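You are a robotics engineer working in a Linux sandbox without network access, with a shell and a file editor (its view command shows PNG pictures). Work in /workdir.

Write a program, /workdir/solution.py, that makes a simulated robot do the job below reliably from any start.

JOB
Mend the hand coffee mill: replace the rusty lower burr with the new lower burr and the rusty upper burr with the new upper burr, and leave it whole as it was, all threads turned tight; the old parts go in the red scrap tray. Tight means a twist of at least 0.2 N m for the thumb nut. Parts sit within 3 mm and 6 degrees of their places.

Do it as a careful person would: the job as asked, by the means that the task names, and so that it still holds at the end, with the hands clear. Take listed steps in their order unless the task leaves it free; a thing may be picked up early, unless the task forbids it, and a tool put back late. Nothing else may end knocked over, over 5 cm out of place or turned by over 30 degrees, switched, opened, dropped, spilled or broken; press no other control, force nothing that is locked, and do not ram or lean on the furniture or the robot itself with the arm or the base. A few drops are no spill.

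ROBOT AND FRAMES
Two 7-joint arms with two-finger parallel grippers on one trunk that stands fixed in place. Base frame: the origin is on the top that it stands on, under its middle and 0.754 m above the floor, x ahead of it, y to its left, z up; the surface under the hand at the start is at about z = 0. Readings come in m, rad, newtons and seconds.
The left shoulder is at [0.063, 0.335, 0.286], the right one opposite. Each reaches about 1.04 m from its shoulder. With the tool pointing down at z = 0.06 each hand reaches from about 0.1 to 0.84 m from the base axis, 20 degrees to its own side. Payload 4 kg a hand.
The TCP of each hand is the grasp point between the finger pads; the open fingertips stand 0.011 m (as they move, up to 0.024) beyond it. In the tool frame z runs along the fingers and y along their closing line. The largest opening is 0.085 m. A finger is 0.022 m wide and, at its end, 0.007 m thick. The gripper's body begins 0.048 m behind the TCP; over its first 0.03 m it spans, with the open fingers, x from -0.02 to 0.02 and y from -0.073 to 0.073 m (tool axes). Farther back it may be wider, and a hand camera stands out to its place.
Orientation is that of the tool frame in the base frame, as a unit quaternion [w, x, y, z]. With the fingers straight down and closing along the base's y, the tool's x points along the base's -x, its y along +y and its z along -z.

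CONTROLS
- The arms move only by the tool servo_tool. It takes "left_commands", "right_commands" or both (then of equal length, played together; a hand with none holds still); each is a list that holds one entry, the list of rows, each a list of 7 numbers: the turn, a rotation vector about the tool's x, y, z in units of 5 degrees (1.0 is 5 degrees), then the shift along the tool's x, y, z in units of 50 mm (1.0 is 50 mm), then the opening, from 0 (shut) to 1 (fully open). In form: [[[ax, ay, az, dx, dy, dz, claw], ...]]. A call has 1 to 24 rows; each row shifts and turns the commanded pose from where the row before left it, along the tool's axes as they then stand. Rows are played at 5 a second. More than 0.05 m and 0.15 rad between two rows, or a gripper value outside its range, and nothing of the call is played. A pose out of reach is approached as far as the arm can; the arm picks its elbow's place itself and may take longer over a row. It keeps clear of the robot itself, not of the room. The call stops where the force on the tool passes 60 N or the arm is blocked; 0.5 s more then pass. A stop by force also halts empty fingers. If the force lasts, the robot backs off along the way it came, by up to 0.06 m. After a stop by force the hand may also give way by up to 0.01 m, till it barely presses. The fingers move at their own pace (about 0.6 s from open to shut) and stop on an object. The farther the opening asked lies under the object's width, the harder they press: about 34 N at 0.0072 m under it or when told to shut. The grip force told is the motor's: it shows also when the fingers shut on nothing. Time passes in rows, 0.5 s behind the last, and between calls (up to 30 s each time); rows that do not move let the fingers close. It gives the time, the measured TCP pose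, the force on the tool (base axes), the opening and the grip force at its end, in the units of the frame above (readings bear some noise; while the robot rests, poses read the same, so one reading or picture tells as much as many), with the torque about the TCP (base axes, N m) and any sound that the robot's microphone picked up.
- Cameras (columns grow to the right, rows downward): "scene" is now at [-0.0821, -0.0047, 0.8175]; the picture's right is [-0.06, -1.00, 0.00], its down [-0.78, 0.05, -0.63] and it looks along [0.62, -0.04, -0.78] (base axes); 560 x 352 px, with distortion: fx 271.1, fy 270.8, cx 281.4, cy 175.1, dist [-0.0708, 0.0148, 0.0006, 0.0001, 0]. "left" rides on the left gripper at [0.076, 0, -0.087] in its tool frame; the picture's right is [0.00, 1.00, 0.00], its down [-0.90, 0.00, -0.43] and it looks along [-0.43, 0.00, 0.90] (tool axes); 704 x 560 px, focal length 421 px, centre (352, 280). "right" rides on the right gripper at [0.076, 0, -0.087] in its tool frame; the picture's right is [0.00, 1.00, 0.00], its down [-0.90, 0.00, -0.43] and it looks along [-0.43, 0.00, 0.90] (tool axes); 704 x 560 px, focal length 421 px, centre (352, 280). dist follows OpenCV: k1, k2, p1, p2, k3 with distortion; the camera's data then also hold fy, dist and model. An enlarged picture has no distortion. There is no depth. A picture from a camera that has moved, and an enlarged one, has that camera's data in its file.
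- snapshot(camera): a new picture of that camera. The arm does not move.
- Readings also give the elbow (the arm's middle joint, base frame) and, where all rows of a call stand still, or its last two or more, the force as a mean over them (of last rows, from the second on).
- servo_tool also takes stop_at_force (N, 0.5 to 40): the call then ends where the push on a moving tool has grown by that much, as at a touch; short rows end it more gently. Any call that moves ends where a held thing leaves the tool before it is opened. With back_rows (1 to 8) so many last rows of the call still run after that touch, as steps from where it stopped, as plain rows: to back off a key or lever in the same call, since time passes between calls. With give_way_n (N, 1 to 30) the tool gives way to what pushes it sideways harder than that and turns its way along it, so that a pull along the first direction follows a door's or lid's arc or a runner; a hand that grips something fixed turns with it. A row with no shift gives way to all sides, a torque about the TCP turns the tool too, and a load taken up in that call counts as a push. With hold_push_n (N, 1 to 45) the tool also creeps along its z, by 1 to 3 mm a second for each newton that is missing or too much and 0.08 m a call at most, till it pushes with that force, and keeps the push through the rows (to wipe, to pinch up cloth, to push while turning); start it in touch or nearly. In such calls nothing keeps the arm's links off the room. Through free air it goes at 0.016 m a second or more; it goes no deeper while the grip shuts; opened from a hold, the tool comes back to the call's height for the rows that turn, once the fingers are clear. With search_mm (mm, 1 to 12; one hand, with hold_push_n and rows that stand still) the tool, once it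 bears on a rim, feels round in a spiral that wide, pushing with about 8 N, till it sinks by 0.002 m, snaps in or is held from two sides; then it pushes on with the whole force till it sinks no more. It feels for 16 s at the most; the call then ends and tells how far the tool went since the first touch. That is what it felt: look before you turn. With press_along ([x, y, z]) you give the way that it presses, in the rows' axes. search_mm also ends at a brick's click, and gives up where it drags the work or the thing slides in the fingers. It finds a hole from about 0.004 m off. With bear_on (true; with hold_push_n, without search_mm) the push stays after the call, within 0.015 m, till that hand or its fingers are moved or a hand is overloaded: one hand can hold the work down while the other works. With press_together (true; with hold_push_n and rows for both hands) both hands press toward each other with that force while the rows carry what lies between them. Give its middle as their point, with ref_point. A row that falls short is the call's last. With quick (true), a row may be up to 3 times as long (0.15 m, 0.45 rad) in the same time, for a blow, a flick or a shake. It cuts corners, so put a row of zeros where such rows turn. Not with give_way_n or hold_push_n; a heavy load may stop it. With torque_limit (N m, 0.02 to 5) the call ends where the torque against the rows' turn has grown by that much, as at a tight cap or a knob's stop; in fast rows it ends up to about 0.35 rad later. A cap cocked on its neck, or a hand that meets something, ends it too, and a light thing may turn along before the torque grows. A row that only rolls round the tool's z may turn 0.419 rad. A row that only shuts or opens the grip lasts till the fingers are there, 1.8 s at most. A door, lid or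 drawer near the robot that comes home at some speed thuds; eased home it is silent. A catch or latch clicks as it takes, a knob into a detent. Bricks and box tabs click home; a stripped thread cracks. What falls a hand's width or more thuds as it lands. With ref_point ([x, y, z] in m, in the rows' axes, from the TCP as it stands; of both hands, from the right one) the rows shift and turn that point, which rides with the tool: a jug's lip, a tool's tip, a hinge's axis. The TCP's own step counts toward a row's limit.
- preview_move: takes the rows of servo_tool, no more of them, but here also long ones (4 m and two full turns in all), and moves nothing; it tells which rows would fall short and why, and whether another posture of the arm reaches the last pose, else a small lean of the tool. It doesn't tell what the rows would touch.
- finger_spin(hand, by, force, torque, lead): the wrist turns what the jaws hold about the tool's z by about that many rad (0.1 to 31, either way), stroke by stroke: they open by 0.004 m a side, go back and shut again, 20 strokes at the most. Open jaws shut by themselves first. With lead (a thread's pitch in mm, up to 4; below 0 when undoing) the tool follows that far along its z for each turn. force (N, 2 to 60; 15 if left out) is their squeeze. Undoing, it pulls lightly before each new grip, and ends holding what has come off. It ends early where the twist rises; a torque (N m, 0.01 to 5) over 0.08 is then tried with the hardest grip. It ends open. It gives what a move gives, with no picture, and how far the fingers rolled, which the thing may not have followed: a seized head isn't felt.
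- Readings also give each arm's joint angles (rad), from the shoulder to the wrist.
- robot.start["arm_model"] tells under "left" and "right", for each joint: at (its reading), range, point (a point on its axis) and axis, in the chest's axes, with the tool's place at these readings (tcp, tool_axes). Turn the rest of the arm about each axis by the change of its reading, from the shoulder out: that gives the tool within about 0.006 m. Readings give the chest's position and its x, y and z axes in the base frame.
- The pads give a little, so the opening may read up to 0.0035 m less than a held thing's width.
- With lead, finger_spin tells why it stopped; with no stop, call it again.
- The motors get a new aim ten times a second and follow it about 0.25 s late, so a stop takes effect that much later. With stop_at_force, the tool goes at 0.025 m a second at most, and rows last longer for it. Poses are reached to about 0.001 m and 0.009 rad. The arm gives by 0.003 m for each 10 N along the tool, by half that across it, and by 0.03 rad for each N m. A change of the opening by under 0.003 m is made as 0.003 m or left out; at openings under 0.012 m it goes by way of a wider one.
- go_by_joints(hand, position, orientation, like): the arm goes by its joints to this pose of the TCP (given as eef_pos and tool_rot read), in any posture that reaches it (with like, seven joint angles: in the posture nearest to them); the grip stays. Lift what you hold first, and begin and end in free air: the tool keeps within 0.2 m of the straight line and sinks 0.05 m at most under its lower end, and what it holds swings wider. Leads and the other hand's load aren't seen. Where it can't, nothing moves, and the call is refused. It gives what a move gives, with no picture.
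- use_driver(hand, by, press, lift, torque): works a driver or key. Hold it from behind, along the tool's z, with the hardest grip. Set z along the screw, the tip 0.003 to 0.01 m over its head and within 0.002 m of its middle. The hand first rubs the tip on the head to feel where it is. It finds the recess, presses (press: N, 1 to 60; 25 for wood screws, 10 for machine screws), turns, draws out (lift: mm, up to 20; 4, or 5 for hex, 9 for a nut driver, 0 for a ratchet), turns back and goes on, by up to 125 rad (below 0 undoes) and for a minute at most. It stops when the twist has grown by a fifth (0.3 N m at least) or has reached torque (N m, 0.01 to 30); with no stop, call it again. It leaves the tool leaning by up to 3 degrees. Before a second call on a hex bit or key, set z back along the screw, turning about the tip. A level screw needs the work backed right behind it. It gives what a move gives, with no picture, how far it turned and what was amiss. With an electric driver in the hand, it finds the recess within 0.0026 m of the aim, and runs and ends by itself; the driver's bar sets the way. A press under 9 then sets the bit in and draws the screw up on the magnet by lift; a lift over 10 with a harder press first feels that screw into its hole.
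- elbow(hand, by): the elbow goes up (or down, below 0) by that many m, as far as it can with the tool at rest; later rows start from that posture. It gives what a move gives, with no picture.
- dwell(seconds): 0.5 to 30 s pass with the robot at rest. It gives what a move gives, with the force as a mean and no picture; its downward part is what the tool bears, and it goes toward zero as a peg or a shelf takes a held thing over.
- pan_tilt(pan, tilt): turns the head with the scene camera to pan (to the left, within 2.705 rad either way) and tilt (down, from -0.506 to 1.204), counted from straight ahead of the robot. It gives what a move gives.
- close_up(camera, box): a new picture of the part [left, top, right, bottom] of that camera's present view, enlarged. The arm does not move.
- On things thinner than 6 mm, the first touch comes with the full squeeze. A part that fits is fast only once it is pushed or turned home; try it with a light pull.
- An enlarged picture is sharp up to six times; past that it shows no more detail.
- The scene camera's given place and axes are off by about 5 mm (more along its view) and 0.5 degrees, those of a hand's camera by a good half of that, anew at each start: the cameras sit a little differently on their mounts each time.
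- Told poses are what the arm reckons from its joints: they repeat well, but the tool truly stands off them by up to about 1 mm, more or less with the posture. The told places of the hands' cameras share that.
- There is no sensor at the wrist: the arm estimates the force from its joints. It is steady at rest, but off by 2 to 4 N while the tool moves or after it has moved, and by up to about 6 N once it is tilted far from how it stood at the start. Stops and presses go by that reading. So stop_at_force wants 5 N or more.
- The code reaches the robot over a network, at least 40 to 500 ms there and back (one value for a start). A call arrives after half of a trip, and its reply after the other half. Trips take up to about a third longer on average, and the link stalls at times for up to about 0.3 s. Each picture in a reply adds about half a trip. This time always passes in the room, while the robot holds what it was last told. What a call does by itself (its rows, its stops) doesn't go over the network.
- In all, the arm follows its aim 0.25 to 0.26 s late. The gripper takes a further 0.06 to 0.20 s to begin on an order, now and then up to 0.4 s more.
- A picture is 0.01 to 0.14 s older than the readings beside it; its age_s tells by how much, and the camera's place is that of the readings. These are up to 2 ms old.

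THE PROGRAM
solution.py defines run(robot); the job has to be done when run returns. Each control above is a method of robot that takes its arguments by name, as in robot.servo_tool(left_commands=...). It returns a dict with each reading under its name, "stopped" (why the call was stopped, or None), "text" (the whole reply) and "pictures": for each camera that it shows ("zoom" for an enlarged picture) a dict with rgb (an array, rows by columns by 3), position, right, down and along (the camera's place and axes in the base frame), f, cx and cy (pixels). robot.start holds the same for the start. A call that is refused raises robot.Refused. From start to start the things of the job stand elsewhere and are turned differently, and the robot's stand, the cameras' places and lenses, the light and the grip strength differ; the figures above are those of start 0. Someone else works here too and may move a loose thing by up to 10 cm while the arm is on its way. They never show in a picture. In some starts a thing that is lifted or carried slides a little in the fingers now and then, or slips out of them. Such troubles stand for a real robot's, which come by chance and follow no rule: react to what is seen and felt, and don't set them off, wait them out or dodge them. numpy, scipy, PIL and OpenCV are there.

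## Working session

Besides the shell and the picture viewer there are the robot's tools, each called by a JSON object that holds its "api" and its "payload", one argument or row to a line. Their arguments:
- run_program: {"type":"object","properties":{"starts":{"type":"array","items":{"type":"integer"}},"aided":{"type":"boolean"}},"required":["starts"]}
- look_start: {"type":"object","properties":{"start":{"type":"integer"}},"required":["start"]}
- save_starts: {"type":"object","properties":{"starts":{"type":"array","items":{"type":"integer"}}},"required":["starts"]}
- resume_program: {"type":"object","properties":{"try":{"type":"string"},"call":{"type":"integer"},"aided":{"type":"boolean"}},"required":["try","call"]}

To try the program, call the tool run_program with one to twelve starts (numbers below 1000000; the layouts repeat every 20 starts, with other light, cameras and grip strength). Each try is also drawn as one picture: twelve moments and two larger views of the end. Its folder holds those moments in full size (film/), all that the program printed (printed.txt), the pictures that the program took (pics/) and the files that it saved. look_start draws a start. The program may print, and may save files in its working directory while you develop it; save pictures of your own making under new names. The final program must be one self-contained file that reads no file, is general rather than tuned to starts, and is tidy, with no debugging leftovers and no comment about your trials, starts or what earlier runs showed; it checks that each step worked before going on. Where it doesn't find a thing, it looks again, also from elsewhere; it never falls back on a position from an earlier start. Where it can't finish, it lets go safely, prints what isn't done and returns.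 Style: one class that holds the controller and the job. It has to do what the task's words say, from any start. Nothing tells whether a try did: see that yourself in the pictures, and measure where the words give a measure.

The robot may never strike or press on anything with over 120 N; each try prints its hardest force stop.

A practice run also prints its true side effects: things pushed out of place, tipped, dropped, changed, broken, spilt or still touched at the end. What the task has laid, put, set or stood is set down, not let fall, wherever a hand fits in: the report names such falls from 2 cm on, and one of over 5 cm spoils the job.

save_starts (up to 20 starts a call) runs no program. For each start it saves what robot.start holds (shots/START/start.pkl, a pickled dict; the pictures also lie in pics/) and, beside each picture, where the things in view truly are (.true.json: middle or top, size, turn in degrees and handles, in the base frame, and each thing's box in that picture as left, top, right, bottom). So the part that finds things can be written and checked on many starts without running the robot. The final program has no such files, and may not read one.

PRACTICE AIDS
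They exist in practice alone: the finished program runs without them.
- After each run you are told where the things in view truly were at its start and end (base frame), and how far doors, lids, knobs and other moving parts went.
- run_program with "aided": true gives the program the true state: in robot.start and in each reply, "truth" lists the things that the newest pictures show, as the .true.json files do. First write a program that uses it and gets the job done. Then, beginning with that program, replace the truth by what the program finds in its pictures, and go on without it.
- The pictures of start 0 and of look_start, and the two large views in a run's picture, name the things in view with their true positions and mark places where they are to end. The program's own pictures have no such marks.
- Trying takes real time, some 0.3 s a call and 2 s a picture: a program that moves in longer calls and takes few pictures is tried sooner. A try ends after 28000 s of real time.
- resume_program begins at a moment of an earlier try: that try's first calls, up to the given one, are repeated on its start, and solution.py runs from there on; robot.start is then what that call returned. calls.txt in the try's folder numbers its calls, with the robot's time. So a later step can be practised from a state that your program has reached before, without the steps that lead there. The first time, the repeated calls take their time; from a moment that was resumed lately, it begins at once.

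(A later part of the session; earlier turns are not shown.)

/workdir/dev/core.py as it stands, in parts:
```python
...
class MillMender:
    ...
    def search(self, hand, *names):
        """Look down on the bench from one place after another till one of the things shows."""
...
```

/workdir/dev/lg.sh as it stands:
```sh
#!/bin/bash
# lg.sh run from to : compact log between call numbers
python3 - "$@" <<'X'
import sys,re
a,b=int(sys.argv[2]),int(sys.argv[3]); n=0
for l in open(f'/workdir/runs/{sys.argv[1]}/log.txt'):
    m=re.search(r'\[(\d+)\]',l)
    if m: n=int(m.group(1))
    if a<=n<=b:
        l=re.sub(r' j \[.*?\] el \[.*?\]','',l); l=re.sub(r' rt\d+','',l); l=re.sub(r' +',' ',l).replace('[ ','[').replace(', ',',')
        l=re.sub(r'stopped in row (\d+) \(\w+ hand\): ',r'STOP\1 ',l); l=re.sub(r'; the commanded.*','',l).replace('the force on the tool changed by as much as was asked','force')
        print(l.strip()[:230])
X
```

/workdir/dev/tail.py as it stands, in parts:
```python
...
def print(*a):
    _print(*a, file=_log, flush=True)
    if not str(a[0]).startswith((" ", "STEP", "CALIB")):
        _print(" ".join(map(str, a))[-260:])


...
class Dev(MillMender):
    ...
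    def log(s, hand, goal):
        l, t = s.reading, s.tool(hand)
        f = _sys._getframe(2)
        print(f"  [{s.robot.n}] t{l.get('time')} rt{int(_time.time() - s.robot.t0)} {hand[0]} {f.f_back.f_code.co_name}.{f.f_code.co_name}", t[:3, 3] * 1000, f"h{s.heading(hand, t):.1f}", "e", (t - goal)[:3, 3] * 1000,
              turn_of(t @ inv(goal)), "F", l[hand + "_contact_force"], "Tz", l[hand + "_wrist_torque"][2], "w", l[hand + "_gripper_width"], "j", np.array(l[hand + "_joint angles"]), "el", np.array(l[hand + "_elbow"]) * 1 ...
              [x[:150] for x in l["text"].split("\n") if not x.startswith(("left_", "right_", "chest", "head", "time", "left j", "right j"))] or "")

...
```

```bash
cd /workdir && dev/lg.sh 013_start4 84 104 | cut -c1-200; grep -A8 "STEP bring ('right', 'new lower" runs/013_start4/log.txt | cut -c1-600; dev/lg.sh 013_start3 326 336
```

```text
[84] t187.6 r set_down.move [385.6 -89.8 80.1] h70.0 e [0.1 0.1 0.7] [0.1 -0.3 0.1] F [0.9,1.9,-0.2] Tz 0.0 w 0.042
[85] t188.4 r travel.move [384.3 -89.6 99.5] h70.0 e [-0.3 0.1 0. ] [0.2 0.1 0. ] F [1.0,0.8,0.0] Tz -0.08 w 0.042
FIT [86] thumb nut sup 0.76 col 1.00 [385. -89.1 11.3] lean 0.0 yaw 70.1 moved [0.4 0.6 -0.7] TRUE [0.385,-0.089,0.021] [0.012,0.03] yaw 32.0 tilt 0
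STEP bring ('right','crank','bench') call 86 cpu 5
[87] t190.1 r travel.move [383.7 -90.5 309.8] h70.0 e [-0.9 -0.8 -0.2] [0.3 0. 0. ] F [-0.4,1.0,-0.3] Tz -0.04 w 0.0361
[88] t198.6 r find.travel [504.5 40.8 310.3] h-89.9 e [-0.2 -0.3 -0.2] [-0.2 0. 0.1] F [1.0,0.6,0.1] Tz -0.06 w 0.0361
FIT [89] crank sup 0.80 col 0.94 [505.3 20. 224.2] lean 0.0 yaw -87.6 moved [0.6 -0.1 0.2] TRUE [0.503,0.064,0.244] [0.219,0.269] yaw 92.0 tilt 3
[90] t199.5 r travel.move [503.9 41.2 294.6] h-87.6 e [-0.5 0.2 -0.9] [0. -0. 0.1] F [2.0,1.2,-0.6] Tz 0.0 w 0.0361
[91] t203.3 r close_in.feel [504.4 41. 250.5] h-87.6 e [-0. 0. 0.] [0. -0. 0.1] F [0.7,0.8,1.4] Tz -0.05 w 0.0361
[92] t204.4 r grip.fingers [504.2 41. 250.3] h-87.6 e [-0.2 0. -0.2] [0. -0. 0.1] F [0.1,0.7,1.3] Tz -0.09 w 0.0141
[93] t206.4 r lift.feel [504.2 41. 284.6] h-87.6 e [-0.2 0. 0.1] [-0.1 -0.1 0.1] F [0.6,-0.3,-0.3] Tz -0.07 w 0.0141
[94] t207.3 r travel.move [504.4 40.3 309.6] h-87.6 e [-0. -0.7 -0.4] [-0.2 -0. 0.1] F [0.1,0.9,-1.0] Tz 0.03 w 0.0141
[95] t209.8 r travel.move [404.2 -199.3 310. ] h-88.1 e [-0.3 -0.3 -0. ] [0. -0.2 -0. ] F [1.8,0.2,-0.9] Tz 0.15 w 0.0141
FIT [97] crank sup 0.86 col 1.00 [405.3 -220.2 283.1] lean 1.0 yaw -88.1 moved [0.3 0.1 -0.6] TRUE [0.403,-0.176,0.304] [0.279,0.328] yaw 92.0 tilt 3
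[98] t212.6 r travel.move [403.9 -199.9 88.9] h-88.1 e [-0.3 -0.4 -0.3] [0.2 -0.1 -0. ] F [1.7,-1.1,-1.5] Tz -0.08 w 0.0141
[99] t216.2 r lower.feel [404.5 -199.8 38.6] h-88.1 e [0.3 -0.3 2. ] [0.2 -0.1 -0. ] F [2.7,-0.5,0.8] Tz 0.1 w 0.0141 ["STOP15 force
[100] t217.3 r let_go.fingers [404.5 -199.9 38.5] h-88.1 e [0.3 -0.4 -0.1] [0.2 -0.1 -0. ] F [2.7,-0.7,0.5] Tz 0.09 w 0.0361
[101] t218.1 r set_down.move [404.7 -199.7 79.2] h-88.1 e [0.5 -0.2 0.6] [0.3 -0.2 -0. ] F [1.5,-0.4,0.7] Tz -0.18 w 0.0361
[102] t218.9 r travel.move [405.2 -199.2 99.2] h-88.1 e [0.4 0. 0.7] [0.2 0. -0. ] F [1.0,0.0,0.8] Tz -0.02 w 0.0361
FIT [103] crank sup 0.88 col 1.00 [405.1 -219.9 11.4] lean 0.0 yaw -87.9 moved [-0.4 0.3 -0.6] TRUE [0.403,-0.176,0.033] [0.009,0.057] yaw 92.0 tilt 2
STEP bring ('left','hopper','bench') call 103 cpu 5
[104] t220.6 r travel.move [404.7 -199.8 310.1] h-88.1 e [-0.1 -0.6 0.1] [0.1 -0.1 -0. ] F [1.4,1.2,0.5] Tz -0.07 w 0.0361
STEP bring ('right', 'new lower burr', 'mill') call 192 cpu 9
  [193] t386.3 rt595 l travel.move [544.9 314.  310.3] h-89.6 e [-0.1 -0.2  0.3] [ 0.5 -0.   0.4] F [0.9, 0.6, 0.9] Tz -0.24 w 0.0748 j [-0.6  0.6 -0.4  1.3 -0.6  1.5  2. ] el [25.7 48.3 62.4] 
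  [194] t388.4 rt598 l stand_by.travel [449.5 370.  360.8] h-59.9 e [-0.5  0.   0.8] [ 0.1 -0.1  0.1] F [2.2, 0.0, 0.0] Tz -0.09 w 0.0748 j [-0.5  0.1 -0.1  1.7 -0.4  1.3  1.6] el [10.1 35.9 70.4] 
  [195] t392.6 rt601 r find.travel [ 453.9 -250.   309.7] h25.3 e [ 0.2  0.3 -0.3] [-0.3  0.1  0.3] F [0.1, 1.7, -0.2] Tz -0.6 w 0.0361 j [ 0.8 -0.3  0.8  2.4 -0.8  0.2  1.2] el [ -0.7 -41.6  69.2] 
  [196] t399.7 rt607 r travel.move [ 454.5 -250.1  235.5] h25.2 e [  0.8   0.2 140.7] [-0.1  0.1  0.2] F [3.3, 2.7, 1.3] Tz -0.57 w 0.0739 j [-1.2  0.2 -1.3  2.5 -2.6  0.3  3.1] el [  8.  -42.3  69.6] ['right hand out of reach, approached as far as the arm can: row 2 (row 2: joint 4, 7 at its end (1 is at the shoulder); short by 0.012 m and 0.0 rad)']
Mishap: the right hand did not get where it should.
  [197] t401.8 rt609 r back_off.feel [ 454.5 -250.4  275.5] h25.2 e [ 0.  -0.3  0. ] [-0.  0.  0.] F [0.8, 0.6, -0.9] Tz -0.53 w 0.0739 j [-1.7  0.3 -1.8  2.4 -2.3  0.1  2.7] el [  3.1 -44.5  69. ] 
  [198] t403.9 rt611 r travel.move [ 455.4 -250.3  232.5] h25.1 e [  1.7  -0.  137.7] [-0.   0.4  0.1] F [1.5, 1.2, -0.1] Tz -0.43 w 0.0739 j [-1.2  0.2 -1.2  2.5 -2.6  0.3  3.1] el [  8.5 -42.3  69.6] ['right hand out of reach, approached as far as the arm can: row 2 (row 2: joint 4, 7 at its end (1 is at the shoulder); short by 0.03 m and 0.0 rad)']
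Mishap: the right hand did not get where it should.
[326] t609.0 r travel.move [323.9 -259.2 86.7] h89.8 e [-0.2 -0.1 0.2] [0.1 0.1 0. ] F [-0.4,0.1,-1.1] Tz 0.0 w 0.0359
FIT [327] crank sup 0.49 col 0.79 [323.3 -239.3 0.2] lean 0.0 yaw 90.4 moved [-0.9 -1.2 0.2] TRUE [0.339,-0.28,0.013] [-0.007,0.032] yaw 90.0 tilt 76
[328] t609.9 r travel.move [323.5 -260.1 71.4] h90.3 e [0.1 0.1 -0.3] [0.2 0. -0. ] F [-0.6,0.4,-1.0] Tz -0.05 w 0.0359
[329] t612.0 r close_in.feel [323. -260.5 44.8] h90.3 e [-0.4 -0.3 18.1] [0.1 -0.1 -0. ] F [-0.4,0.6,-0.1] Tz -0.02 w 0.0359 ["STOP7 force
Mishap: the fingers met something above the crank.
[330] t614.1 r back_off.feel [323.1 -260.5 85.3] h90.3 e [-0.3 -0.3 0.5] [0.1 -0.1 -0. ] F [-0.5,0.7,-1.8] Tz 0.02 w 0.0359
[331] t614.9 r travel.move [323.6 -260.5 87.3] h90.3 e [0.2 -0.3 0.6] [0.1 -0.1 -0. ] F [-0.2,0.2,-1.5] Tz -0.09 w 0.0359
FIT [332] crank sup 0.49 col 0.78 [323.3 -234.6 0.1] lean 0.0 yaw 90.5 moved [0. 4.7 0.1] TRUE [0.339,-0.28,0.013] [-0.007,0.032] yaw 90.0 tilt 76
[333] t615.8 r travel.move [323. -255.4 72.5] h90.3 e [-0.5 0.2 0.9] [0. -0. -0.1] F [-0.9,-0.1,0.2] Tz -0.05 w 0.0359
[334] t617.8 r close_in.feel [323.6 -255.5 48.2] h90.3 e [0.1 0.1 21.6] [0.1 -0.1 -0.1] F [0.6,0.6,-0.3] Tz -0.08 w 0.0359 ["STOP7 force
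Mishap: the fingers met something above the crank.
[335] t619.9 r back_off.feel [323.8 -255.5 88.3] h90.2 e [0.3 0.1 0.1] [0.2 -0. -0.3] F [0.9,1.1,-1.1] Tz -0.04 w 0.0359
[336] t620.7 r travel.move [323.8 -255.4 86.3] h90.3 e [0.3 0.2 -0.3] [0.2 -0. -0.1] F [0.7,1.2,0.4] Tz -0.03 w 0.0359
```

View /workdir/runs/013_start3/film.png

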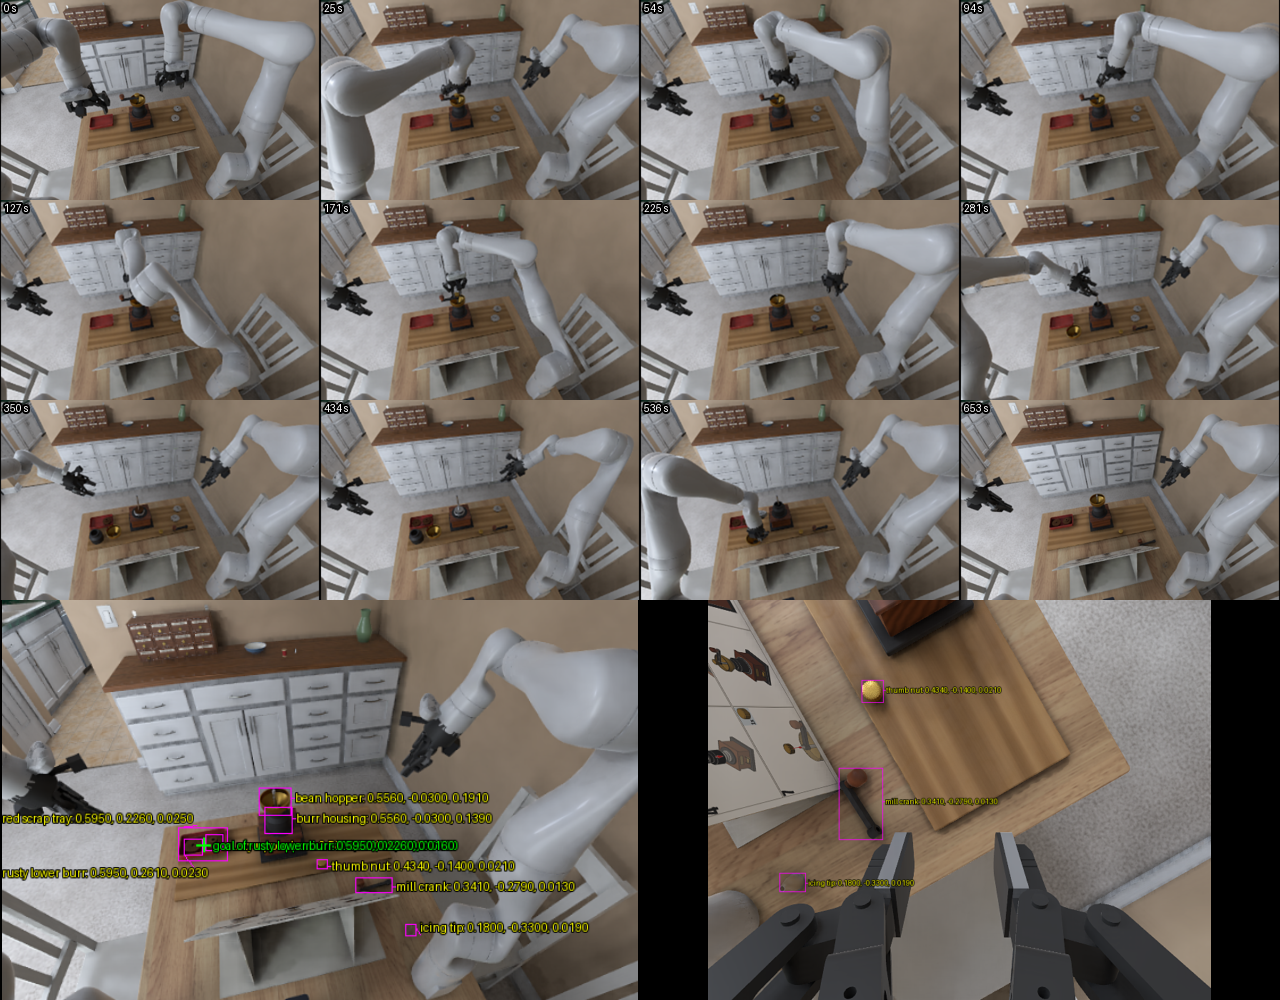

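```bash
cd /workdir && for r in 6 7; do echo == $r; dev/lg.sh 013_start$r 280 700 | grep -E "FIT.*crank|MISFIT crank|TURNED|TWIST|thread_on|STOP.*torque" | sed -E 's/ e \[[^]]*\] \[[^]]*\]//' | cut -c1-190; done; dev/lg.sh 013_start6 470 530 | grep -E "twist|TWIST" | sed -E 's/ e \[[^]]*\] \[[^]]*\]//' | cut -c1-120 | tail -42
```

```text
== 6
[290] t559.4 l thread_on.feel [512.5 -30.4 242.4] h-89.9 F [-1.2,-0.7,2.6] Tz 0.12 w 0.0044
[291] t560.2 l thread_on.move [512.5 -30.3 240.7] h-89.9 F [-1.1,-0.5,1.7] Tz 0.07 w 0.0044
FIT [302] crank sup 0.87 col 1.00 [435.2 -310.4 11.7] lean 0.0 yaw -88.2 moved [0. -0.1 -0.3] TRUE [0.434,-0.266,0.033] [0.009,0.057] yaw 92.0 tilt 2
FIT [310] crank sup 0.83 col 1.00 [555.1 -29.6 282. ] lean 1.7 yaw -88.4 moved [0. 0.6 0.3] TRUE [0.554,0.013,0.305] [0.283,0.327] yaw 92.0 tilt 0
[312] t598.4 r thread_on.feel [554.2 -11. 281. ] h-88.3 F [0.7,0.7,0.4] Tz 0.04 w 0.014
[313] t599.2 r thread_on.move [555.3 -11.2 280.7] h-88.3 F [1.2,0.2,-0.5] Tz 0.08 w 0.014
[315] t620.8 r put.thread_on [555.6 -10.1 250.3] h-91.6 F [1.1,2.7,5.0] Tz -0.02 w 0.014 ['the right tool went since the first touch: [0.0012,0.0003,-0.0004]']
FIT [319] crank sup 0.80 col 0.94 [554.7 -29.9 224.2] lean 0.0 yaw -92.0 moved [-0.5 -0. 0.2] TRUE [0.556,0.014,0.245] [0.221,0.268] yaw 88.0 tilt 2
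MISFIT crank 0.62 axis [554.8 -29.9 12. ] lean 0.0 yaw -0.0
FIT [326] crank sup 0.84 col 1.00 [554.9 -30.5 282.1] lean 2.1 yaw -88.5 moved [0.3 0.7 0.1] TRUE [0.554,0.013,0.305] [0.282,0.327] yaw 92.0 tilt 1
[328] t637.1 r thread_on.feel [554. -11.6 278.1] h-88.2 F [1.8,0.4,0.4] Tz 0.11 w 0.014
[329] t637.9 r thread_on.move [553.8 -10.5 276.5] h-88.2 F [0.6,0.2,0.2] Tz 0.13 w 0.014
FIT [333] crank sup 0.81 col 0.90 [555. -30.2 224. ] lean 0.0 yaw -86.1 moved [0.2 -0.3 0. ] TRUE [0.552,0.014,0.244] [0.22,0.269] yaw 94.0 tilt 3
MISFIT crank 0.36 axis [555. -30.2 12. ] lean 0.0 yaw -0.0
[346] t670.8 r thread_on.feel [555.5 -29.3 283.4] h69.8 F [1.0,0.3,0.9] Tz 0.05 w 0.0276
[347] t671.6 r thread_on.move [555.4 -28. 282.1] h69.8 F [0.6,0.6,-0.3] Tz 0.04 w 0.0276
[349] t678.1 r put.thread_on [555. -30.6 269.8] h69.6 F [1.9,1.3,2.0] Tz 0.06 w 0.0276 ['the right tool went since the first touch: [-0.0009,-0.0025,-0.0073]','STOP3 it sank and bears again,
[377] t747.9 r stroke.roll [555.8 -30.6 263.5] h-16.4 F [1.1,0.7,1.1] Tz -0.46 w 0.0276 ['STOP11 the torque grew by the amount asked
TWIST 0.34 gap 0.11 TRUE [0.555,-0.03,0.247] [0.238,0.256] yaw 71.0 tilt 0 TRUE [0.551,0.013,0.246] [0.224,0.268] yaw 95.0 tilt 0
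TURNED board [555. -30.4 224. ] lean 0.0 yaw -85.4 [(0.86,-85),(0.85,-85),(0.45,-92),(0.4,130),(0.38,160)]
FIT [430] crank sup 0.79 col 0.94 [555.2 -29.5 223.8] lean 0.0 yaw -82.1 moved [-0.8 -0.4 -0.2] TRUE [0.549,0.014,0.244] [0.219,0.269] yaw 98.0 tilt 3
MISFIT crank 1.86 axis [555.4 -29.5 12. ] lean 0.0 yaw -0.0
FIT [437] crank sup 0.80 col 1.00 [555.9 -29.4 282.5] lean 0.9 yaw -93.3 moved [-0.1 0.1 -0.4] TRUE [0.558,0.014,0.304] [0.281,0.328] yaw 87.0 tilt 1
[439] t876.2 r thread_on.feel [557. -10.9 283. ] h-93.2 F [1.2,0.4,0.8] Tz -0.02 w 0.014
[440] t877.1 r thread_on.move [556.3 -10.2 281.9] h-93.2 F [0.8,0.2,-0.7] Tz -0.07 w 0.014
FIT [444] crank sup 0.78 col 0.94 [555.3 -29.5 223.9] lean 0.0 yaw -93.3 moved [-0.1 -0.1 -0.1] TRUE [0.558,0.014,0.245] [0.221,0.268] yaw 87.0 tilt 2
MISFIT crank 0.01 axis [555.3 -29.5 12. ] lean 0.0 yaw -0.0
[457] t909.7 r thread_on.feel [556. -28.8 282.9] h69.8 F [0.9,0.7,1.8] Tz 0.02 w 0.0276
[458] t910.5 r thread_on.move [555.9 -27.5 282. ] h69.8 F [0.2,0.6,1.3] Tz 0.01 w 0.0276
[460] t918.0 r put.thread_on [555.2 -30.6 270.2] h69.8 F [0.5,0.6,0.7] Tz -0.06 w 0.0276 ['the right tool went since the first touch: [-0.0002,-0.0025,-0.0073]','STOP3 it sank and bears agai
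[488] t992.4 r stroke.roll [555.6 -29.7 263.8] h1.0 F [1.9,1.0,0.9] Tz 0.18 w 0.0276 ['STOP10 the torque grew by the amount asked
TWIST -0.02 gap 0.17 TRUE [0.556,-0.03,0.247] [0.238,0.256] yaw 17.0 tilt 0 TRUE [0.56,0.014,0.246] [0.223,0.268] yaw 84.0 tilt 0
[512] t1017.0 r stroke.roll [555.4 -29.5 263.5] h157.7 F [0.8,0.1,0.1] Tz -0.15 w 0.0276 ['STOP3 the torque grew by the amount asked
TWIST 0.23 gap 0.05 TRUE [0.556,-0.03,0.247] [0.238,0.256] yaw -60.0 tilt 0 TRUE [0.567,0.013,0.246] [0.224,0.268] yaw 75.0 tilt 0
[536] t1037.3 r stroke.roll [555.3 -29.8 262.7] h184.4 F [-0.5,0.8,-1.4] Tz -0.22 w 0.0276 ['STOP2 the torque grew by the amount asked
TWIST 0.3 gap 0.02 TRUE [0.555,-0.03,0.247] [0.238,0.256] yaw -73.0 tilt 0 TRUE [0.568,0.012,0.246] [0.224,0.268] yaw 73.0 tilt 0
TURNED board [555.5 -30.1 224. ] lean 0.0 yaw -106.8 [(0.85,-107),(0.84,-107),(0.41,92),(0.4,22),(0.39,179)]
FIT [597] crank sup 0.79 col 0.94 [555.9 -29. 224. ] lean 0.0 yaw -105.5 moved [-0.4 -0.2 0. ] TRUE [0.568,0.014,0.243] [0.217,0.269] yaw 75.0 tilt 4
MISFIT crank 4.79 axis [556. -29. 12.] lean 0.0 yaw -0.0
FIT [605] crank sup 0.81 col 1.00 [555.7 -29.4 282.4] lean 0.8 yaw -76.9 moved [-0.1 -0.2 -0.5] TRUE [0.546,0.013,0.304] [0.28,0.327] yaw 103.0 tilt 2
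[607] t1183.2 r thread_on.feel [551.4 -10.4 283.2] h-76.5 F [0.9,1.2,0.8] Tz -0.06 w 0.014
[608] t1184.0 r thread_on.move [551.3 -9.3 283.1] h-76.5 F [2.2,0.9,0.2] Tz -0.05 w 0.014
FIT [612] crank sup 0.80 col 0.94 [555.5 -29.1 223.8] lean 0.0 yaw -77.2 moved [-0.4 -0.2 -0.2] TRUE [0.546,0.014,0.244] [0.218,0.269] yaw 103.0 tilt 4
MISFIT crank 0.09 axis [555.6 -29.1 12. ] lean 0.0 yaw -0.0
[625] t1215.2 r thread_on.feel [556.8 -28.3 282.8] h69.9 F [0.8,1.1,-0.1] Tz 0.03 w 0.0276
[626] t1215.9 r thread_on.move [555.5 -28.2 282.5] h69.9 F [1.6,0.3,0.3] Tz -0.02 w 0.0276
[628] t1221.1 r put.thread_on [555.8 -29.7 269.9] h69.8 F [1.4,-0.2,0.9] Tz -0.01 w 0.0276 ['the right tool went since the first touch: [0.0,-0.0006,-0.0055]','STOP3 it sank and bears again,
[656] t1295.8 r stroke.roll [555.4 -29.3 263.6] h-11.8 F [0.1,0.4,0.6] Tz -0.45 w 0.0276 ['STOP11 the torque grew by the amount asked
TWIST 0.4 gap 0.13 TRUE [0.556,-0.029,0.247] [0.238,0.256] yaw -165.0 tilt 0 TRUE [0.545,0.012,0.246] [0.224,0.268] yaw 105.0 tilt 0
TURNED board [555.8 -29.8 224. ] lean 0.0 yaw -75.4 [(0.84,-75),(0.44,13),(0.42,13),(0.39,178),(0.39,-23)]
== 7
FIT [286] crank sup 0.87 col 1.00 [455.6 -328.9 11.3] lean 0.0 yaw -86.2 moved [0.4 1.2 -0.7] TRUE [0.453,-0.285,0.033] [0.009,0.057] yaw 93.0 tilt 2
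FIT [294] crank sup 0.74 col 1.00 [554.7 -29.8 282.1] lean 1.1 yaw -87.6 moved [-0.5 0.1 -0.3] TRUE [0.553,0.013,0.305] [0.283,0.328] yaw 92.0 tilt 1
[296] t685.9 r thread_on.feel [555. -10.5 282.6] h-88.0 F [-1.3,-0.4,-2.4] Tz 0.0 w 0.014
[297] t687.1 r thread_on.move [554.7 -10.7 281.2] h-88.0 F [-0.5,0.4,-2.2] Tz 0.12 w 0.014
FIT [301] crank sup 0.76 col 0.94 [554.9 -29.9 224.3] lean 0.0 yaw -87.0 moved [-0.2 0.1 0.3] TRUE [0.553,0.014,0.244] [0.219,0.269] yaw 93.0 tilt 3
MISFIT crank 0.15 axis [554.9 -29.9 12. ] lean 0.0 yaw -0.0
[314] t725.6 r thread_on.feel [555.2 -27.9 282.7] h69.8 F [0.6,0.6,-0.2] Tz 0.07 w 0.0275
[315] t726.7 r thread_on.move [555. -27.7 281.6] h69.8 F [0.8,0.7,-0.3] Tz -0.07 w 0.0275
[335] t775.5 r stroke.roll [555.1 -30.2 268.5] h120.8 F [1.0,0.2,0.8] Tz -0.04 w 0.0275 ['STOP4 the torque grew by the amount asked
TWIST -0.02 gap 2.67 TRUE [0.555,-0.03,0.249] [0.24,0.258] yaw 41.0 tilt 0 TRUE [0.551,0.014,0.244] [0.219,0.269] yaw 95.0 tilt 3
[367] t834.0 r stroke.roll [554.8 -29.4 265.3] h108.1 F [2.2,2.0,-1.1] Tz -0.41 w 0.0275 ['STOP5 the torque grew by the amount asked
TWIST 0.52 gap 0.29 TRUE [0.555,-0.03,0.247] [0.238,0.256] yaw 74.0 tilt 0 TRUE [0.551,0.013,0.246] [0.224,0.268] yaw 95.0 tilt 0
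TURNED board [555.1 -30.1 224. ] lean 0.0 yaw -84.0 [(0.75,-84),(0.73,-84),(0.72,-84),(0.37,177),(0.37,157)]
FIT [418] crank sup 0.75 col 0.93 [555.3 -29.6 223.7] lean 0.0 yaw -81.2 moved [-0.4 -0.8 -0.3] TRUE [0.549,0.014,0.244] [0.219,0.269] yaw 98.0 tilt 3
MISFIT crank 2.08 axis [555.4 -29.4 12. ] lean 0.0 yaw -0.0
FIT [425] crank sup 0.65 col 1.00 [555.3 -29.2 282.8] lean 1.8 yaw -93.5 moved [-0.3 0.3 -0.4] TRUE [0.558,0.014,0.304] [0.282,0.327] yaw 87.0 tilt 1
[427] t978.3 r thread_on.feel [556.6 -10. 282.4] h-93.5 F [0.8,0.1,-0.7] Tz 0.02 w 0.014
[428] t979.5 r thread_on.move [557.5 -8.8 281.2] h-93.5 F [0.2,0.4,-1.5] Tz 0.06 w 0.014
FIT [432] crank sup 0.78 col 0.94 [555.2 -29.6 224.6] lean 0.0 yaw -95.2 moved [-0.2 -0.2 0.6] TRUE [0.56,0.014,0.244] [0.22,0.269] yaw 85.0 tilt 3
MISFIT crank 0.26 axis [555.2 -29.6 12. ] lean 0.0 yaw -0.0
[445] t1018.1 r thread_on.feel [555.7 -28.2 283. ] h69.8 F [1.5,1.4,-2.2] Tz 0.11 w 0.0275
[446] t1019.3 r thread_on.move [555.8 -28.3 281.3] h69.8 F [1.0,0.6,-1.7] Tz -0.04 w 0.0275
[448] t1027.0 r put.thread_on [555.2 -30.4 270.2] h69.8 F [-0.1,1.7,-2.0] Tz 0.11 w 0.0275 ['the right tool went since the first touch: [-0.0004,-0.0016,-0.0064]','STOP3 it sank and bears ag
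[476] t1108.4 r stroke.roll [555.6 -29.6 264.3] h-9.2 F [1.7,1.9,-1.1] Tz -0.38 w 0.0275 ['STOP11 the torque grew by the amount asked
TWIST 0.51 gap 0.13 TRUE [0.555,-0.03,0.247] [0.238,0.256] yaw 48.0 tilt 0 TRUE [0.561,0.013,0.246] [0.224,0.268] yaw 83.0 tilt 0
TURNED board [555. -29.7 224. ] lean 0.0 yaw -96.6 [(0.71,-97),(0.63,-97),(0.39,91),(0.38,177),(0.38,91)]
FIT [529] crank sup 0.76 col 0.94 [555.5 -29.3 224.4] lean 0.0 yaw -100.1 moved [-0. -0.5 0.4] TRUE [0.564,0.014,0.244] [0.218,0.269] yaw 79.0 tilt 4
MISFIT crank 2.2 axis [555.5 -29.2 12. ] lean 0.0 yaw -0.0
FIT [536] crank sup 0.74 col 1.00 [554.8 -28.5 281.8] lean 0.5 yaw -87.0 moved [-0.4 0.9 -0.2] TRUE [0.553,0.015,0.304] [0.281,0.327] yaw 93.0 tilt 1
[538] t1257.2 r thread_on.feel [554.8 -10.8 281.7] h-87.0 F [1.1,1.9,-1.5] Tz -0.04 w 0.014
[539] t1258.4 r thread_on.move [554.9 -10.8 281.2] h-87.0 F [1.0,0.9,-1.5] Tz 0.0 w 0.014
[541] t1280.8 r put.thread_on [554.3 -9.4 251.2] h-86.6 F [-3.0,-2.7,5.3] Tz -0.19 w 0.014 ['the right tool went since the first touch: [-0.0002,0.0008,-0.0007]']
FIT [545] crank sup 0.77 col 0.94 [555.5 -29.4 224. ] lean 0.0 yaw -86.0 moved [0. -0.2 -0. ] TRUE [0.553,0.014,0.245] [0.222,0.268] yaw 93.0 tilt 1
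MISFIT crank 0.15 axis [555.5 -29.3 12. ] lean 0.0 yaw -0.0
[558] t1316.3 r thread_on.feel [555.4 -28.6 282.4] h70.0 F [1.6,1.3,-1.5] Tz -0.12 w 0.0275
[559] t1317.4 r thread_on.move [555.2 -27.5 281.3] h70.0 F [1.5,2.2,-1.1] Tz -0.05 w 0.0275
[561] t1323.1 r put.thread_on [555.5 -29.7 270.2] h70.0 F [0.9,-1.0,-2.4] Tz 0.0 w 0.0275 ['the right tool went since the first touch: [0.0001,-0.0012,-0.006]','STOP3 it sank and bears again
[589] t1403.0 r stroke.roll [555.4 -29.8 264.6] h-10.1 F [0.2,3.4,-0.5] Tz -0.29 w 0.0275 ['STOP11 the torque grew by the amount asked
TWIST 0.41 gap 0.13 TRUE [0.556,-0.03,0.247] [0.238,0.256] yaw 18.0 tilt 0 TRUE [0.552,0.013,0.246] [0.224,0.268] yaw 95.0 tilt 0
TURNED board [555.8 -30. 224. ] lean 0.0 yaw -84.1 [(0.75,-84),(0.72,-85),(0.41,179),(0.39,179),(0.38,95)]
[493] t997.6 r twist.roll [555.6 -29.7 263.7] h-4.8 F [0.8,0.0,1.0] Tz 0.2 w 0.0276
[494] t998.4 r twist.roll [555.6 -29.7 263.7] h-8.0 F [0.5,0.6,1.7] Tz 0.15 w 0.0276
[495] t999.1 r twist.roll [555.6 -29.7 263.7] h-10.7 F [1.4,0.3,1.1] Tz 0.12 w 0.0276
[496] t999.9 r twist.roll [555.6 -29.7 263.7] h-13.9 F [1.9,0.2,-0.2] Tz 0.1 w 0.0276
[497] t1000.7 r twist.roll [555.6 -29.7 263.7] h-16.8 F [1.5,-0.3,0.8] Tz 0.07 w 0.0276
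[498] t1001.5 r twist.roll [555.6 -29.7 263.7] h-19.9 F [0.9,-0.8,0.4] Tz 0.05 w 0.0276
[499] t1002.3 r twist.roll [555.6 -29.7 263.6] h-23.0 F [1.3,0.3,-0.7] Tz 0.08 w 0.0276
[500] t1003.0 r twist.roll [555.6 -29.7 263.6] h-25.8 F [0.7,0.9,0.4] Tz 0.07 w 0.0276
[501] t1003.8 r twist.roll [555.6 -29.7 263.6] h-29.0 F [0.6,1.4,1.3] Tz 0.06 w 0.0276
[502] t1004.6 r twist.roll [555.6 -29.7 263.6] h-31.6 F [1.4,1.5,0.0] Tz 0.08 w 0.0276
[503] t1005.4 r twist.roll [555.6 -29.7 263.6] h-34.7 F [0.5,0.2,0.0] Tz 0.11 w 0.0276
[504] t1006.1 r twist.roll [555.6 -29.7 263.6] h-37.8 F [1.4,-0.2,0.6] Tz -0.04 w 0.0276
[505] t1006.9 r twist.roll [555.6 -29.6 263.6] h-40.9 F [1.8,1.3,0.6] Tz 0.01 w 0.0276
[506] t1007.7 r twist.roll [555.6 -29.6 263.6] h-43.9 F [1.1,1.7,1.1] Tz 0.06 w 0.0276
[507] t1008.9 r twist.fingers [555.7 -29.7 263.6] h-43.9 F [1.0,1.4,1.2] Tz 0.03 w 0.0424
TWIST -0.02 gap 0.17 TRUE [0.556,-0.03,0.247] [0.238,0.256] yaw 17.0 tilt 0 TRUE [0.56,0.014,0.246] [0.223,0.268] yaw 84
[517] t1021.5 r twist.roll [555.4 -29.4 263.5] h152.2 F [1.2,0.0,-0.2] Tz 0.09 w 0.0276
[518] t1022.2 r twist.roll [555.4 -29.4 263.5] h149.3 F [1.9,-0.4,0.6] Tz 0.11 w 0.0276
[519] t1023.0 r twist.roll [555.4 -29.4 263.5] h146.2 F [1.8,0.9,0.7] Tz 0.1 w 0.0276
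[520] t1023.8 r twist.roll [555.4 -29.4 263.5] h143.2 F [0.9,0.9,0.4] Tz 0.12 w 0.0276
[521] t1024.6 r twist.roll [555.4 -29.4 263.4] h140.1 F [1.0,1.2,0.4] Tz 0.08 w 0.0276
[522] t1025.4 r twist.roll [555.4 -29.4 263.4] h137.4 F [1.0,0.0,0.3] Tz 0.18 w 0.0276
[523] t1026.2 r twist.roll [555.4 -29.4 263.4] h134.2 F [1.5,0.0,-0.4] Tz 0.23 w 0.0276
[524] t1027.0 r twist.roll [555.5 -29.4 263.4] h131.2 F [1.6,0.0,-0.4] Tz 0.14 w 0.0276
[525] t1027.7 r twist.roll [555.5 -29.4 263.4] h128.3 F [1.7,-0.1,0.2] Tz 0.24 w 0.0276
[526] t1028.5 r twist.roll [555.5 -29.4 263.4] h125.2 F [0.9,0.3,0.2] Tz 0.28 w 0.0276
[527] t1029.3 r twist.roll [555.5 -29.4 263.4] h122.4 F [0.7,0.2,0.1] Tz 0.23 w 0.0276
[528] t1030.0 r twist.roll [555.5 -29.4 263.4] h119.2 F [0.4,0.5,0.7] Tz 0.25 w 0.0276
[529] t1030.8 r twist.roll [555.5 -29.4 263.4] h116.2 F [1.6,0.9,0.3] Tz 0.26 w 0.0276
[530] t1031.6 r twist.roll [555.5 -29.4 263.3] h113.4 F [1.5,-1.7,1.8] Tz 0.21 w 0.0276
```

```bash
cd /workdir && python3 - <<'X'
import re
for r in (2,5,6,7,8,9,10,11,12,16):
    print('==',r); row=''
    for l in open(f'runs/013_start{r}/log.txt'):
        if 'thumb nut sup' in l and '0.252]' in l: print('  placed', l.split('TRUE')[1].strip())
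        m=re.search(r'(\w+\.\w+) \[.*?\] h(-?[\d.]+) .*Tz (-?[\d.]+) w ([\d.]+)',l)
        if m and (m[1].startswith('twist') or 'torque grew' in l):
            row+=f" {'STOP' if 'torque grew' in l else 'open' if 'fingers' in m[1] else ''}{float(m[2]):.0f}:{m[3]}"
        if l.startswith('TWIST'): print(row,'=>',l.split('tilt')[0].replace('TRUE','').strip()); row=''
X
dev/lg.sh 013_start5 52 80 | sed -E 's/ e \[[^]]*\] \[[^]]*\]//' | cut -c1-150; grep -h -i "spin" -A3 runs/004_start0/printed.txt | cut -c1-400 | head -30
```

```text
== 2
  placed [0.555, -0.03, 0.252] [0.243, 0.261] yaw 39.0 tilt 0
  placed [0.555, -0.03, 0.252] [0.243, 0.261] yaw 39.0 tilt 0
 STOP65:-0.35 59:-0.25 56:-0.21 53:-0.1 50:-0.1 47:-0.2 44:-0.22 41:-0.26 38:-0.14 35:-0.26 32:-0.04 29:-0.1 26:-0.27 23:-0.18 20:-0.07 open20:-0.1 => TWIST -0.07 gap 1.43   [0.555, -0.03, 0.248] [0.239, 0.257] yaw 50.0
 STOP173:-0.55 168:0.33 165:0.51 162:0.25 159:0.21 156:-0.07 153:0.09 150:-0.1 147:0.16 144:0.04 141:0.11 138:0.07 135:0.21 132:0.38 129:0.27 open128:-0.14 => TWIST 0.43 gap 0.32   [0.555, -0.03, 0.247] [0.238, 0.256] yaw 77.0
== 5
  placed [0.555, -0.03, 0.252] [0.243, 0.261] yaw 32.0 tilt 0
  placed [0.555, -0.03, 0.252] [0.243, 0.261] yaw 32.0 tilt 0
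 STOP-17:-0.35 -21:0.53 -24:0.48 -27:0.27 open-28:-0.08 => TWIST 0.51 gap 0.11   [0.555, -0.03, 0.247] [0.238, 0.256] yaw 70.0
== 6
  placed [0.555, -0.03, 0.252] [0.243, 0.261] yaw 34.0 tilt 0
  placed [0.555, -0.03, 0.252] [0.243, 0.261] yaw 34.0 tilt 0
 STOP-16:-0.46 -21:0.43 -24:0.41 -27:0.39 open-28:0.07 => TWIST 0.34 gap 0.11   [0.555, -0.03, 0.247] [0.238, 0.256] yaw 71.0
  placed [0.555, -0.03, 0.252] [0.243, 0.261] yaw 9.0 tilt 0
  placed [0.555, -0.03, 0.252] [0.243, 0.261] yaw 9.0 tilt 0
 STOP1:0.18 -5:0.2 -8:0.15 -11:0.12 -14:0.1 -17:0.07 -20:0.05 -23:0.08 -26:0.07 -29:0.06 -32:0.08 -35:0.11 -38:-0.04 -41:0.01 -44:0.06 open-44:0.03 => TWIST -0.02 gap 0.17   [0.556, -0.03, 0.247] [0.238, 0.256] yaw 17.0
 STOP158:-0.15 152:0.09 149:0.11 146:0.1 143:0.12 140:0.08 137:0.18 134:0.23 131:0.14 128:0.24 125:0.28 122:0.23 119:0.25 116:0.26 113:0.21 open113:0.01 => TWIST 0.23 gap 0.05   [0.556, -0.03, 0.247] [0.238, 0.256] yaw -60.0
 STOP184:-0.22 179:0.28 176:0.41 173:0.37 170:0.38 168:0.52 open167:0.12 => TWIST 0.3 gap 0.02   [0.555, -0.03, 0.247] [0.238, 0.256] yaw -73.0
  placed [0.556, -0.029, 0.252] [0.243, 0.261] yaw 160.0 tilt 0
  placed [0.556, -0.029, 0.252] [0.243, 0.261] yaw 160.0 tilt 0
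 STOP-12:-0.45 -16:0.55 -19:0.52 -22:0.37 open-23:0.08 => TWIST 0.4 gap 0.13   [0.556, -0.029, 0.247] [0.238, 0.256] yaw -165.0
== 7
  placed [0.555, -0.03, 0.252] [0.243, 0.261] yaw 34.0 tilt 0
  placed [0.555, -0.03, 0.252] [0.243, 0.261] yaw 34.0 tilt 0
 STOP121:-0.04 115:-0.01 112:-0.12 109:0.06 106:0.04 103:-0.1 100:0.03 97:0.06 94:-0.01 91:0.05 88:0.02 85:0.0 82:0.02 79:-0.05 76:0.05 open76:0.03 => TWIST -0.02 gap 2.67   [0.555, -0.03, 0.249] [0.24, 0.258] yaw 41.0
 STOP108:-0.41 104:0.37 101:0.55 98:0.45 open97:-0.06 => TWIST 0.52 gap 0.29   [0.555, -0.03, 0.247] [0.238, 0.256] yaw 74.0
  placed [0.555, -0.03, 0.252] [0.243, 0.261] yaw 10.0 tilt 0
  placed [0.555, -0.03, 0.252] [0.243, 0.261] yaw 10.0 tilt 0
 STOP-9:-0.38 -14:0.63 -17:0.45 -20:0.37 open-20:-0.03 => TWIST 0.51 gap 0.13   [0.555, -0.03, 0.247] [0.238, 0.256] yaw 48.0
  placed [0.556, -0.03, 0.252] [0.243, 0.261] yaw -21.0 tilt 0
  placed [0.556, -0.03, 0.252] [0.243, 0.261] yaw -21.0 tilt 0
 STOP-10:-0.29 -14:0.47 -17:0.48 -20:0.35 open-21:0.02 => TWIST 0.41 gap 0.13   [0.556, -0.03, 0.247] [0.238, 0.256] yaw 18.0
== 8
  placed [0.555, 0.02, 0.252] [0.243, 0.261] yaw 31.0 tilt 0
  placed [0.555, 0.02, 0.252] [0.243, 0.261] yaw 31.0 tilt 0
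 STOP-24:-0.18 -28:0.46 -32:0.39 -34:0.32 -37:0.28 -41:0.23 -44:0.19 -47:0.16 -50:0.19 -52:0.28 -55:0.41 -58:0.36 -61:0.41 -64:0.37 -67:0.3 open-68:-0.03 => TWIST 0.39 gap 0.08   [0.555, 0.02, 0.247] [0.238, 0.256] yaw 65.0
== 9
  placed [0.555, -0.03, 0.252] [0.243, 0.261] yaw 33.0 tilt 0
  placed [0.555, -0.03, 0.252] [0.243, 0.261] yaw 33.0 tilt 0
 STOP29:0.02 24:-0.03 20:-0.06 18:-0.05 15:-0.09 12:-0.02 9:-0.11 5:-0.02 2:0.0 -0:-0.04 -4:-0.07 -7:-0.1 -10:-0.07 -13:-0.04 -16:-0.08 open-16:-0.02 => TWIST -0.04 gap 3.39   [0.555, -0.03, 0.25] [0.241, 0.259] yaw -111.0
 STOP-106:-0.45 -69:0.23 -72:0.18 -76:0.22 -78:0.24 -81:0.21 -84:0.23 -88:0.28 -90:0.28 -94:0.32 -96:0.34 -99:0.27 -103:0.16 -106:0.23 -108:0.33 open-109:0.01 => TWIST 0.23 gap 0.28   [0.555, -0.03, 0.247] [0.238, 0.256] yaw 71.0
 STOP190:-0.36 185:0.41 182:0.22 179:0.24 176:0.21 173:0.38 170:0.25 166:0.21 163:0.18 160:0.26 158:0.29 155:0.44 152:0.45 149:0.43 open148:-0.11 => TWIST 0.55 gap 0.27   [0.555, -0.03, 0.247] [0.238, 0.256] yaw 67.0
== 10
  placed [0.555, -0.03, 0.252] [0.243, 0.261] yaw 31.0 tilt 0
  placed [0.555, -0.03, 0.252] [0.243, 0.261] yaw 31.0 tilt 0
 STOP-6:-0.26 -11:0.6 -14:0.49 -17:0.65 open-18:0.15 => TWIST 0.43 gap 0.15   [0.555, -0.03, 0.247] [0.238, 0.256] yaw 74.0
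== 11
  placed [0.555, -0.03, 0.252] [0.243, 0.261] yaw 36.0 tilt 0
  placed [0.555, -0.03, 0.252] [0.243, 0.261] yaw 36.0 tilt 0
 STOP11:-0.13 5:0.0 2:0.03 -1:0.04 -4:0.01 -8:0.07 -10:0.01 -13:0.0 -16:0.1 -19:0.08 -22:0.06 -25:0.04 -28:-0.03 -31:0.04 -34:0.01 open-34:-0.01 => TWIST 0.02 gap 2.28   [0.555, -0.03, 0.249] [0.24, 0.258] yaw -66.0
 STOP174:-0.05 168:0.02 165:0.03 162:-0.06 159:-0.11 156:-0.16 153:-0.13 150:-0.04 147:0.0 144:0.01 141:-0.02 138:-0.11 135:0.02 132:-0.02 129:-0.04 open129:-0.06 => TWIST 0.05 gap 2.22   [0.555, -0.03, 0.249] [0.24, 0.258] yaw -127.0
 STOP-23:-0.03 -28:0.46 -31:0.28 -34:0.39 -37:0.4 -40:0.44 open-41:0.07 => TWIST 0.34 gap 0.43   [0.555, -0.03, 0.247] [0.238, 0.256] yaw 80.0
== 12
  placed [0.505, 0.02, 0.252] [0.243, 0.261] yaw 33.0 tilt 0
  placed [0.505, 0.02, 0.252] [0.243, 0.261] yaw 33.0 tilt 0
 STOP-0:-0.12 -6:0.23 -8:0.35 -11:0.36 -14:0.42 -17:0.38 -20:0.53 open-21:0.05 => TWIST 0.39 gap 0.16   [0.505, 0.02, 0.247] [0.238, 0.256] yaw 74.0
== 16
  placed [0.505, 0.02, 0.252] [0.243, 0.261] yaw -139.0 tilt 0
  placed [0.505, 0.02, 0.252] [0.243, 0.261] yaw -139.0 tilt 0
 STOP-6:-0.41 -11:0.43 -14:0.45 -17:0.32 -20:0.29 -23:0.3 -26:0.37 -29:0.33 -32:0.2 -35:0.14 -38:0.12 -41:0.4 -44:0.44 -47:0.45 open-47:-0.07 => TWIST 0.5 gap 0.14   [0.505, 0.02, 0.247] [0.238, 0.256] yaw -102.0
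FIT [52] thumb nut sup 0.74 col 1.00 [554.1 -30. 237.7] lean 0.0 yaw -0.0 moved [-0.1 -0. -0.3] TRUE [0.555,-0.03,0.247] [0.238,0.256] yaw 90.0 tilt 0
[53] t111.2 r travel.move [553.7 -29.7 310.7] h70.0 F [0.7,-0.5,-1.9] Tz 0.06 w 0.0416
[54] t115.1 r close_in.feel [554. -30.1 265. ] h70.0 F [-1.0,-0.9,-0.2] Tz 0.12 w 0.0416
[55] t116.0 r stroke.fingers [554.1 -30.1 265.4] h70.0 F [-1.0,-0.7,-0.1] Tz 0.11 w 0.0416
[56] t119.7 r stroke.roll [553.3 -29.9 265.8] h-110.0 F [-0.6,-0.2,-0.8] Tz -0.06 w 0.0416
[57] t121.0 r grip.fingers [554. -29.8 265.6] h-110.0 F [-0.5,-0.3,-0.2] Tz -0.15 w 0.0279
[58] t126.5 r stroke.roll [554.4 -29.6 267.1] h190.3 F [-0.1,3.3,-3.2] Tz -0.06 w 0.0276
[59] t127.5 r stroke.fingers [553.7 -29.9 267.4] h189.8 F [0.0,0.3,-1.5] Tz -0.05 w 0.042
[60] t132.9 r stroke.roll [553.8 -29.8 266.1] h-110.2 F [0.1,-0.3,0.2] Tz 0.01 w 0.042
[61] t134.0 r grip.fingers [554.1 -29.7 267.2] h-110.0 F [1.3,0.2,0.7] Tz 0.02 w 0.0279
[62] t139.4 r stroke.roll [554.2 -29.2 268.6] h190.0 F [1.1,-0.4,-1.7] Tz 0.04 w 0.0279
[63] t140.7 r stroke.fingers [553.7 -30.2 268.6] h190.1 F [0.8,0.3,-1.6] Tz 0.11 w 0.042
[64] t146.0 r stroke.roll [554.1 -29.7 268.4] h-110.2 F [0.5,0.0,-2.4] Tz 0.05 w 0.042
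[65] t147.1 r grip.fingers [554. -29.9 268.5] h-110.1 F [0.2,0.3,-2.6] Tz 0.05 w 0.0276
[66] t152.4 r stroke.roll [554.2 -29.5 269.8] h190.2 F [0.5,3.5,-3.0] Tz 0.01 w 0.0276
[67] t153.7 r stroke.fingers [553.5 -30.1 269.9] h190.2 F [0.3,0.5,-1.3] Tz 0.11 w 0.042
[68] t159.0 r stroke.roll [554.1 -29.5 269.3] h-110.2 F [-0.3,0.2,-0.9] Tz -0.07 w 0.042
[69] t160.8 r grip.fingers [554.2 -29.6 269.4] h-110.0 F [0.1,0.1,-0.9] Tz -0.05 w 0.0276
[70] t166.2 r stroke.roll [554.5 -29.4 270.6] h190.4 F [3.0,1.1,-3.0] Tz -0.2 w 0.0276
[71] t167.5 r stroke.fingers [554.2 -29.4 270.9] h189.9 F [0.1,-0.4,-2.0] Tz 0.0 w 0.042
[72] t172.8 r stroke.roll [553.6 -29.9 271.4] h-110.2 F [0.0,0.4,-0.5] Tz -0.04 w 0.042
[73] t174.1 r grip.fingers [553.9 -30.2 271.1] h-110.1 F [0.5,0.2,-0.6] Tz -0.06 w 0.0276
[74] t179.4 r stroke.roll [553.9 -30.1 272.2] h190.0 F [-0.7,1.1,-2.1] Tz 0.0 w 0.0276
[75] t180.9 r unscrew.feel [554.1 -30.2 278.8] h190.0 F [-0.8,0.8,-3.3] Tz -0.13 w 0.0276
[76] t182.0 r lift.feel [553.8 -29.2 285.3] h190.0 F [0.6,0.6,-3.0] Tz 0.0 w 0.0276
[77] t183.0 r travel.move [554.1 -29.8 311.5] h190.0 F [0.6,-0.1,-2.6] Tz -0.11 w 0.0276
[78] t188.8 r put.travel [434.5 -139.7 310.1] h70.3 F [1.0,1.0,-2.4] Tz -0.06 w 0.0276
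FIT [80] thumb nut sup 0.62 col 1.00 [434.1 -139.1 281.5] lean 1.1 yaw 70.3 moved [-0.5 0.6 -1.1] TRUE [0.435,-0.14,0.29] [0.281,0.299] yaw 31.0 tilt 
finger_spin {'hand': 'right', 'by': -25, 'lead': -1.0, 'force': 20} t 149.6 p [0.5043, 0.0205, 0.2725] q [0.004, -0.26, 0.966, 0.001] F [-0.9, 0.2, -0.3] T [-0.15, -0.25, -0.07] w 0.0416 g 0.0 j [0.349, 0.74, -0.719, 1.04, 0.464, 1.499, 2.712] stop None
    fingers rolled -14.661
    strokes 6
    ['fingers rolled: -14.661', 'strokes: 6']
--
finger_spin {'hand': 'right', 'by': -25, 'lead': -1.0, 'force': 20} t 230.1 p [0.5039, 0.0207, 0.2759] q [0.004, 0.824, 0.567, 0.003] F [-0.1, -0.8, -1.0] T [0.13, -0.11, 0.03] w 0.0416 g 0.1 j [0.571, 0.654, -0.211, 1.042, 0.14, 1.452, 0.452] stop it turns too hard, or the strokes slip, at about 0.54 N m
    fingers rolled -9.599
    strokes 7
    ['fingers rolled: -9.599', 'strokes: 7', 'stopped: it turns too hard, or the strokes slip, at about 0.54 N m']
--
finger_spin {'hand': 'right', 'by': -25, 'lead': -1.0, 'force': 20} t 300.1 p [0.5062, 0.0226, 0.2798] q [0.0, -0.357, 0.934, -0.004] F [0.9, 0.1, -0.8] T [-0.03, 0.02, -0.11] w 0.0416 g 0.1 j [0.34, 0.77, -0.798, 0.993, 0.529, 1.559, 2.889] stop None
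    fingers rolled -12.06
    strokes 6
    ['fingers rolled: -12.06', 'strokes: 6']
```

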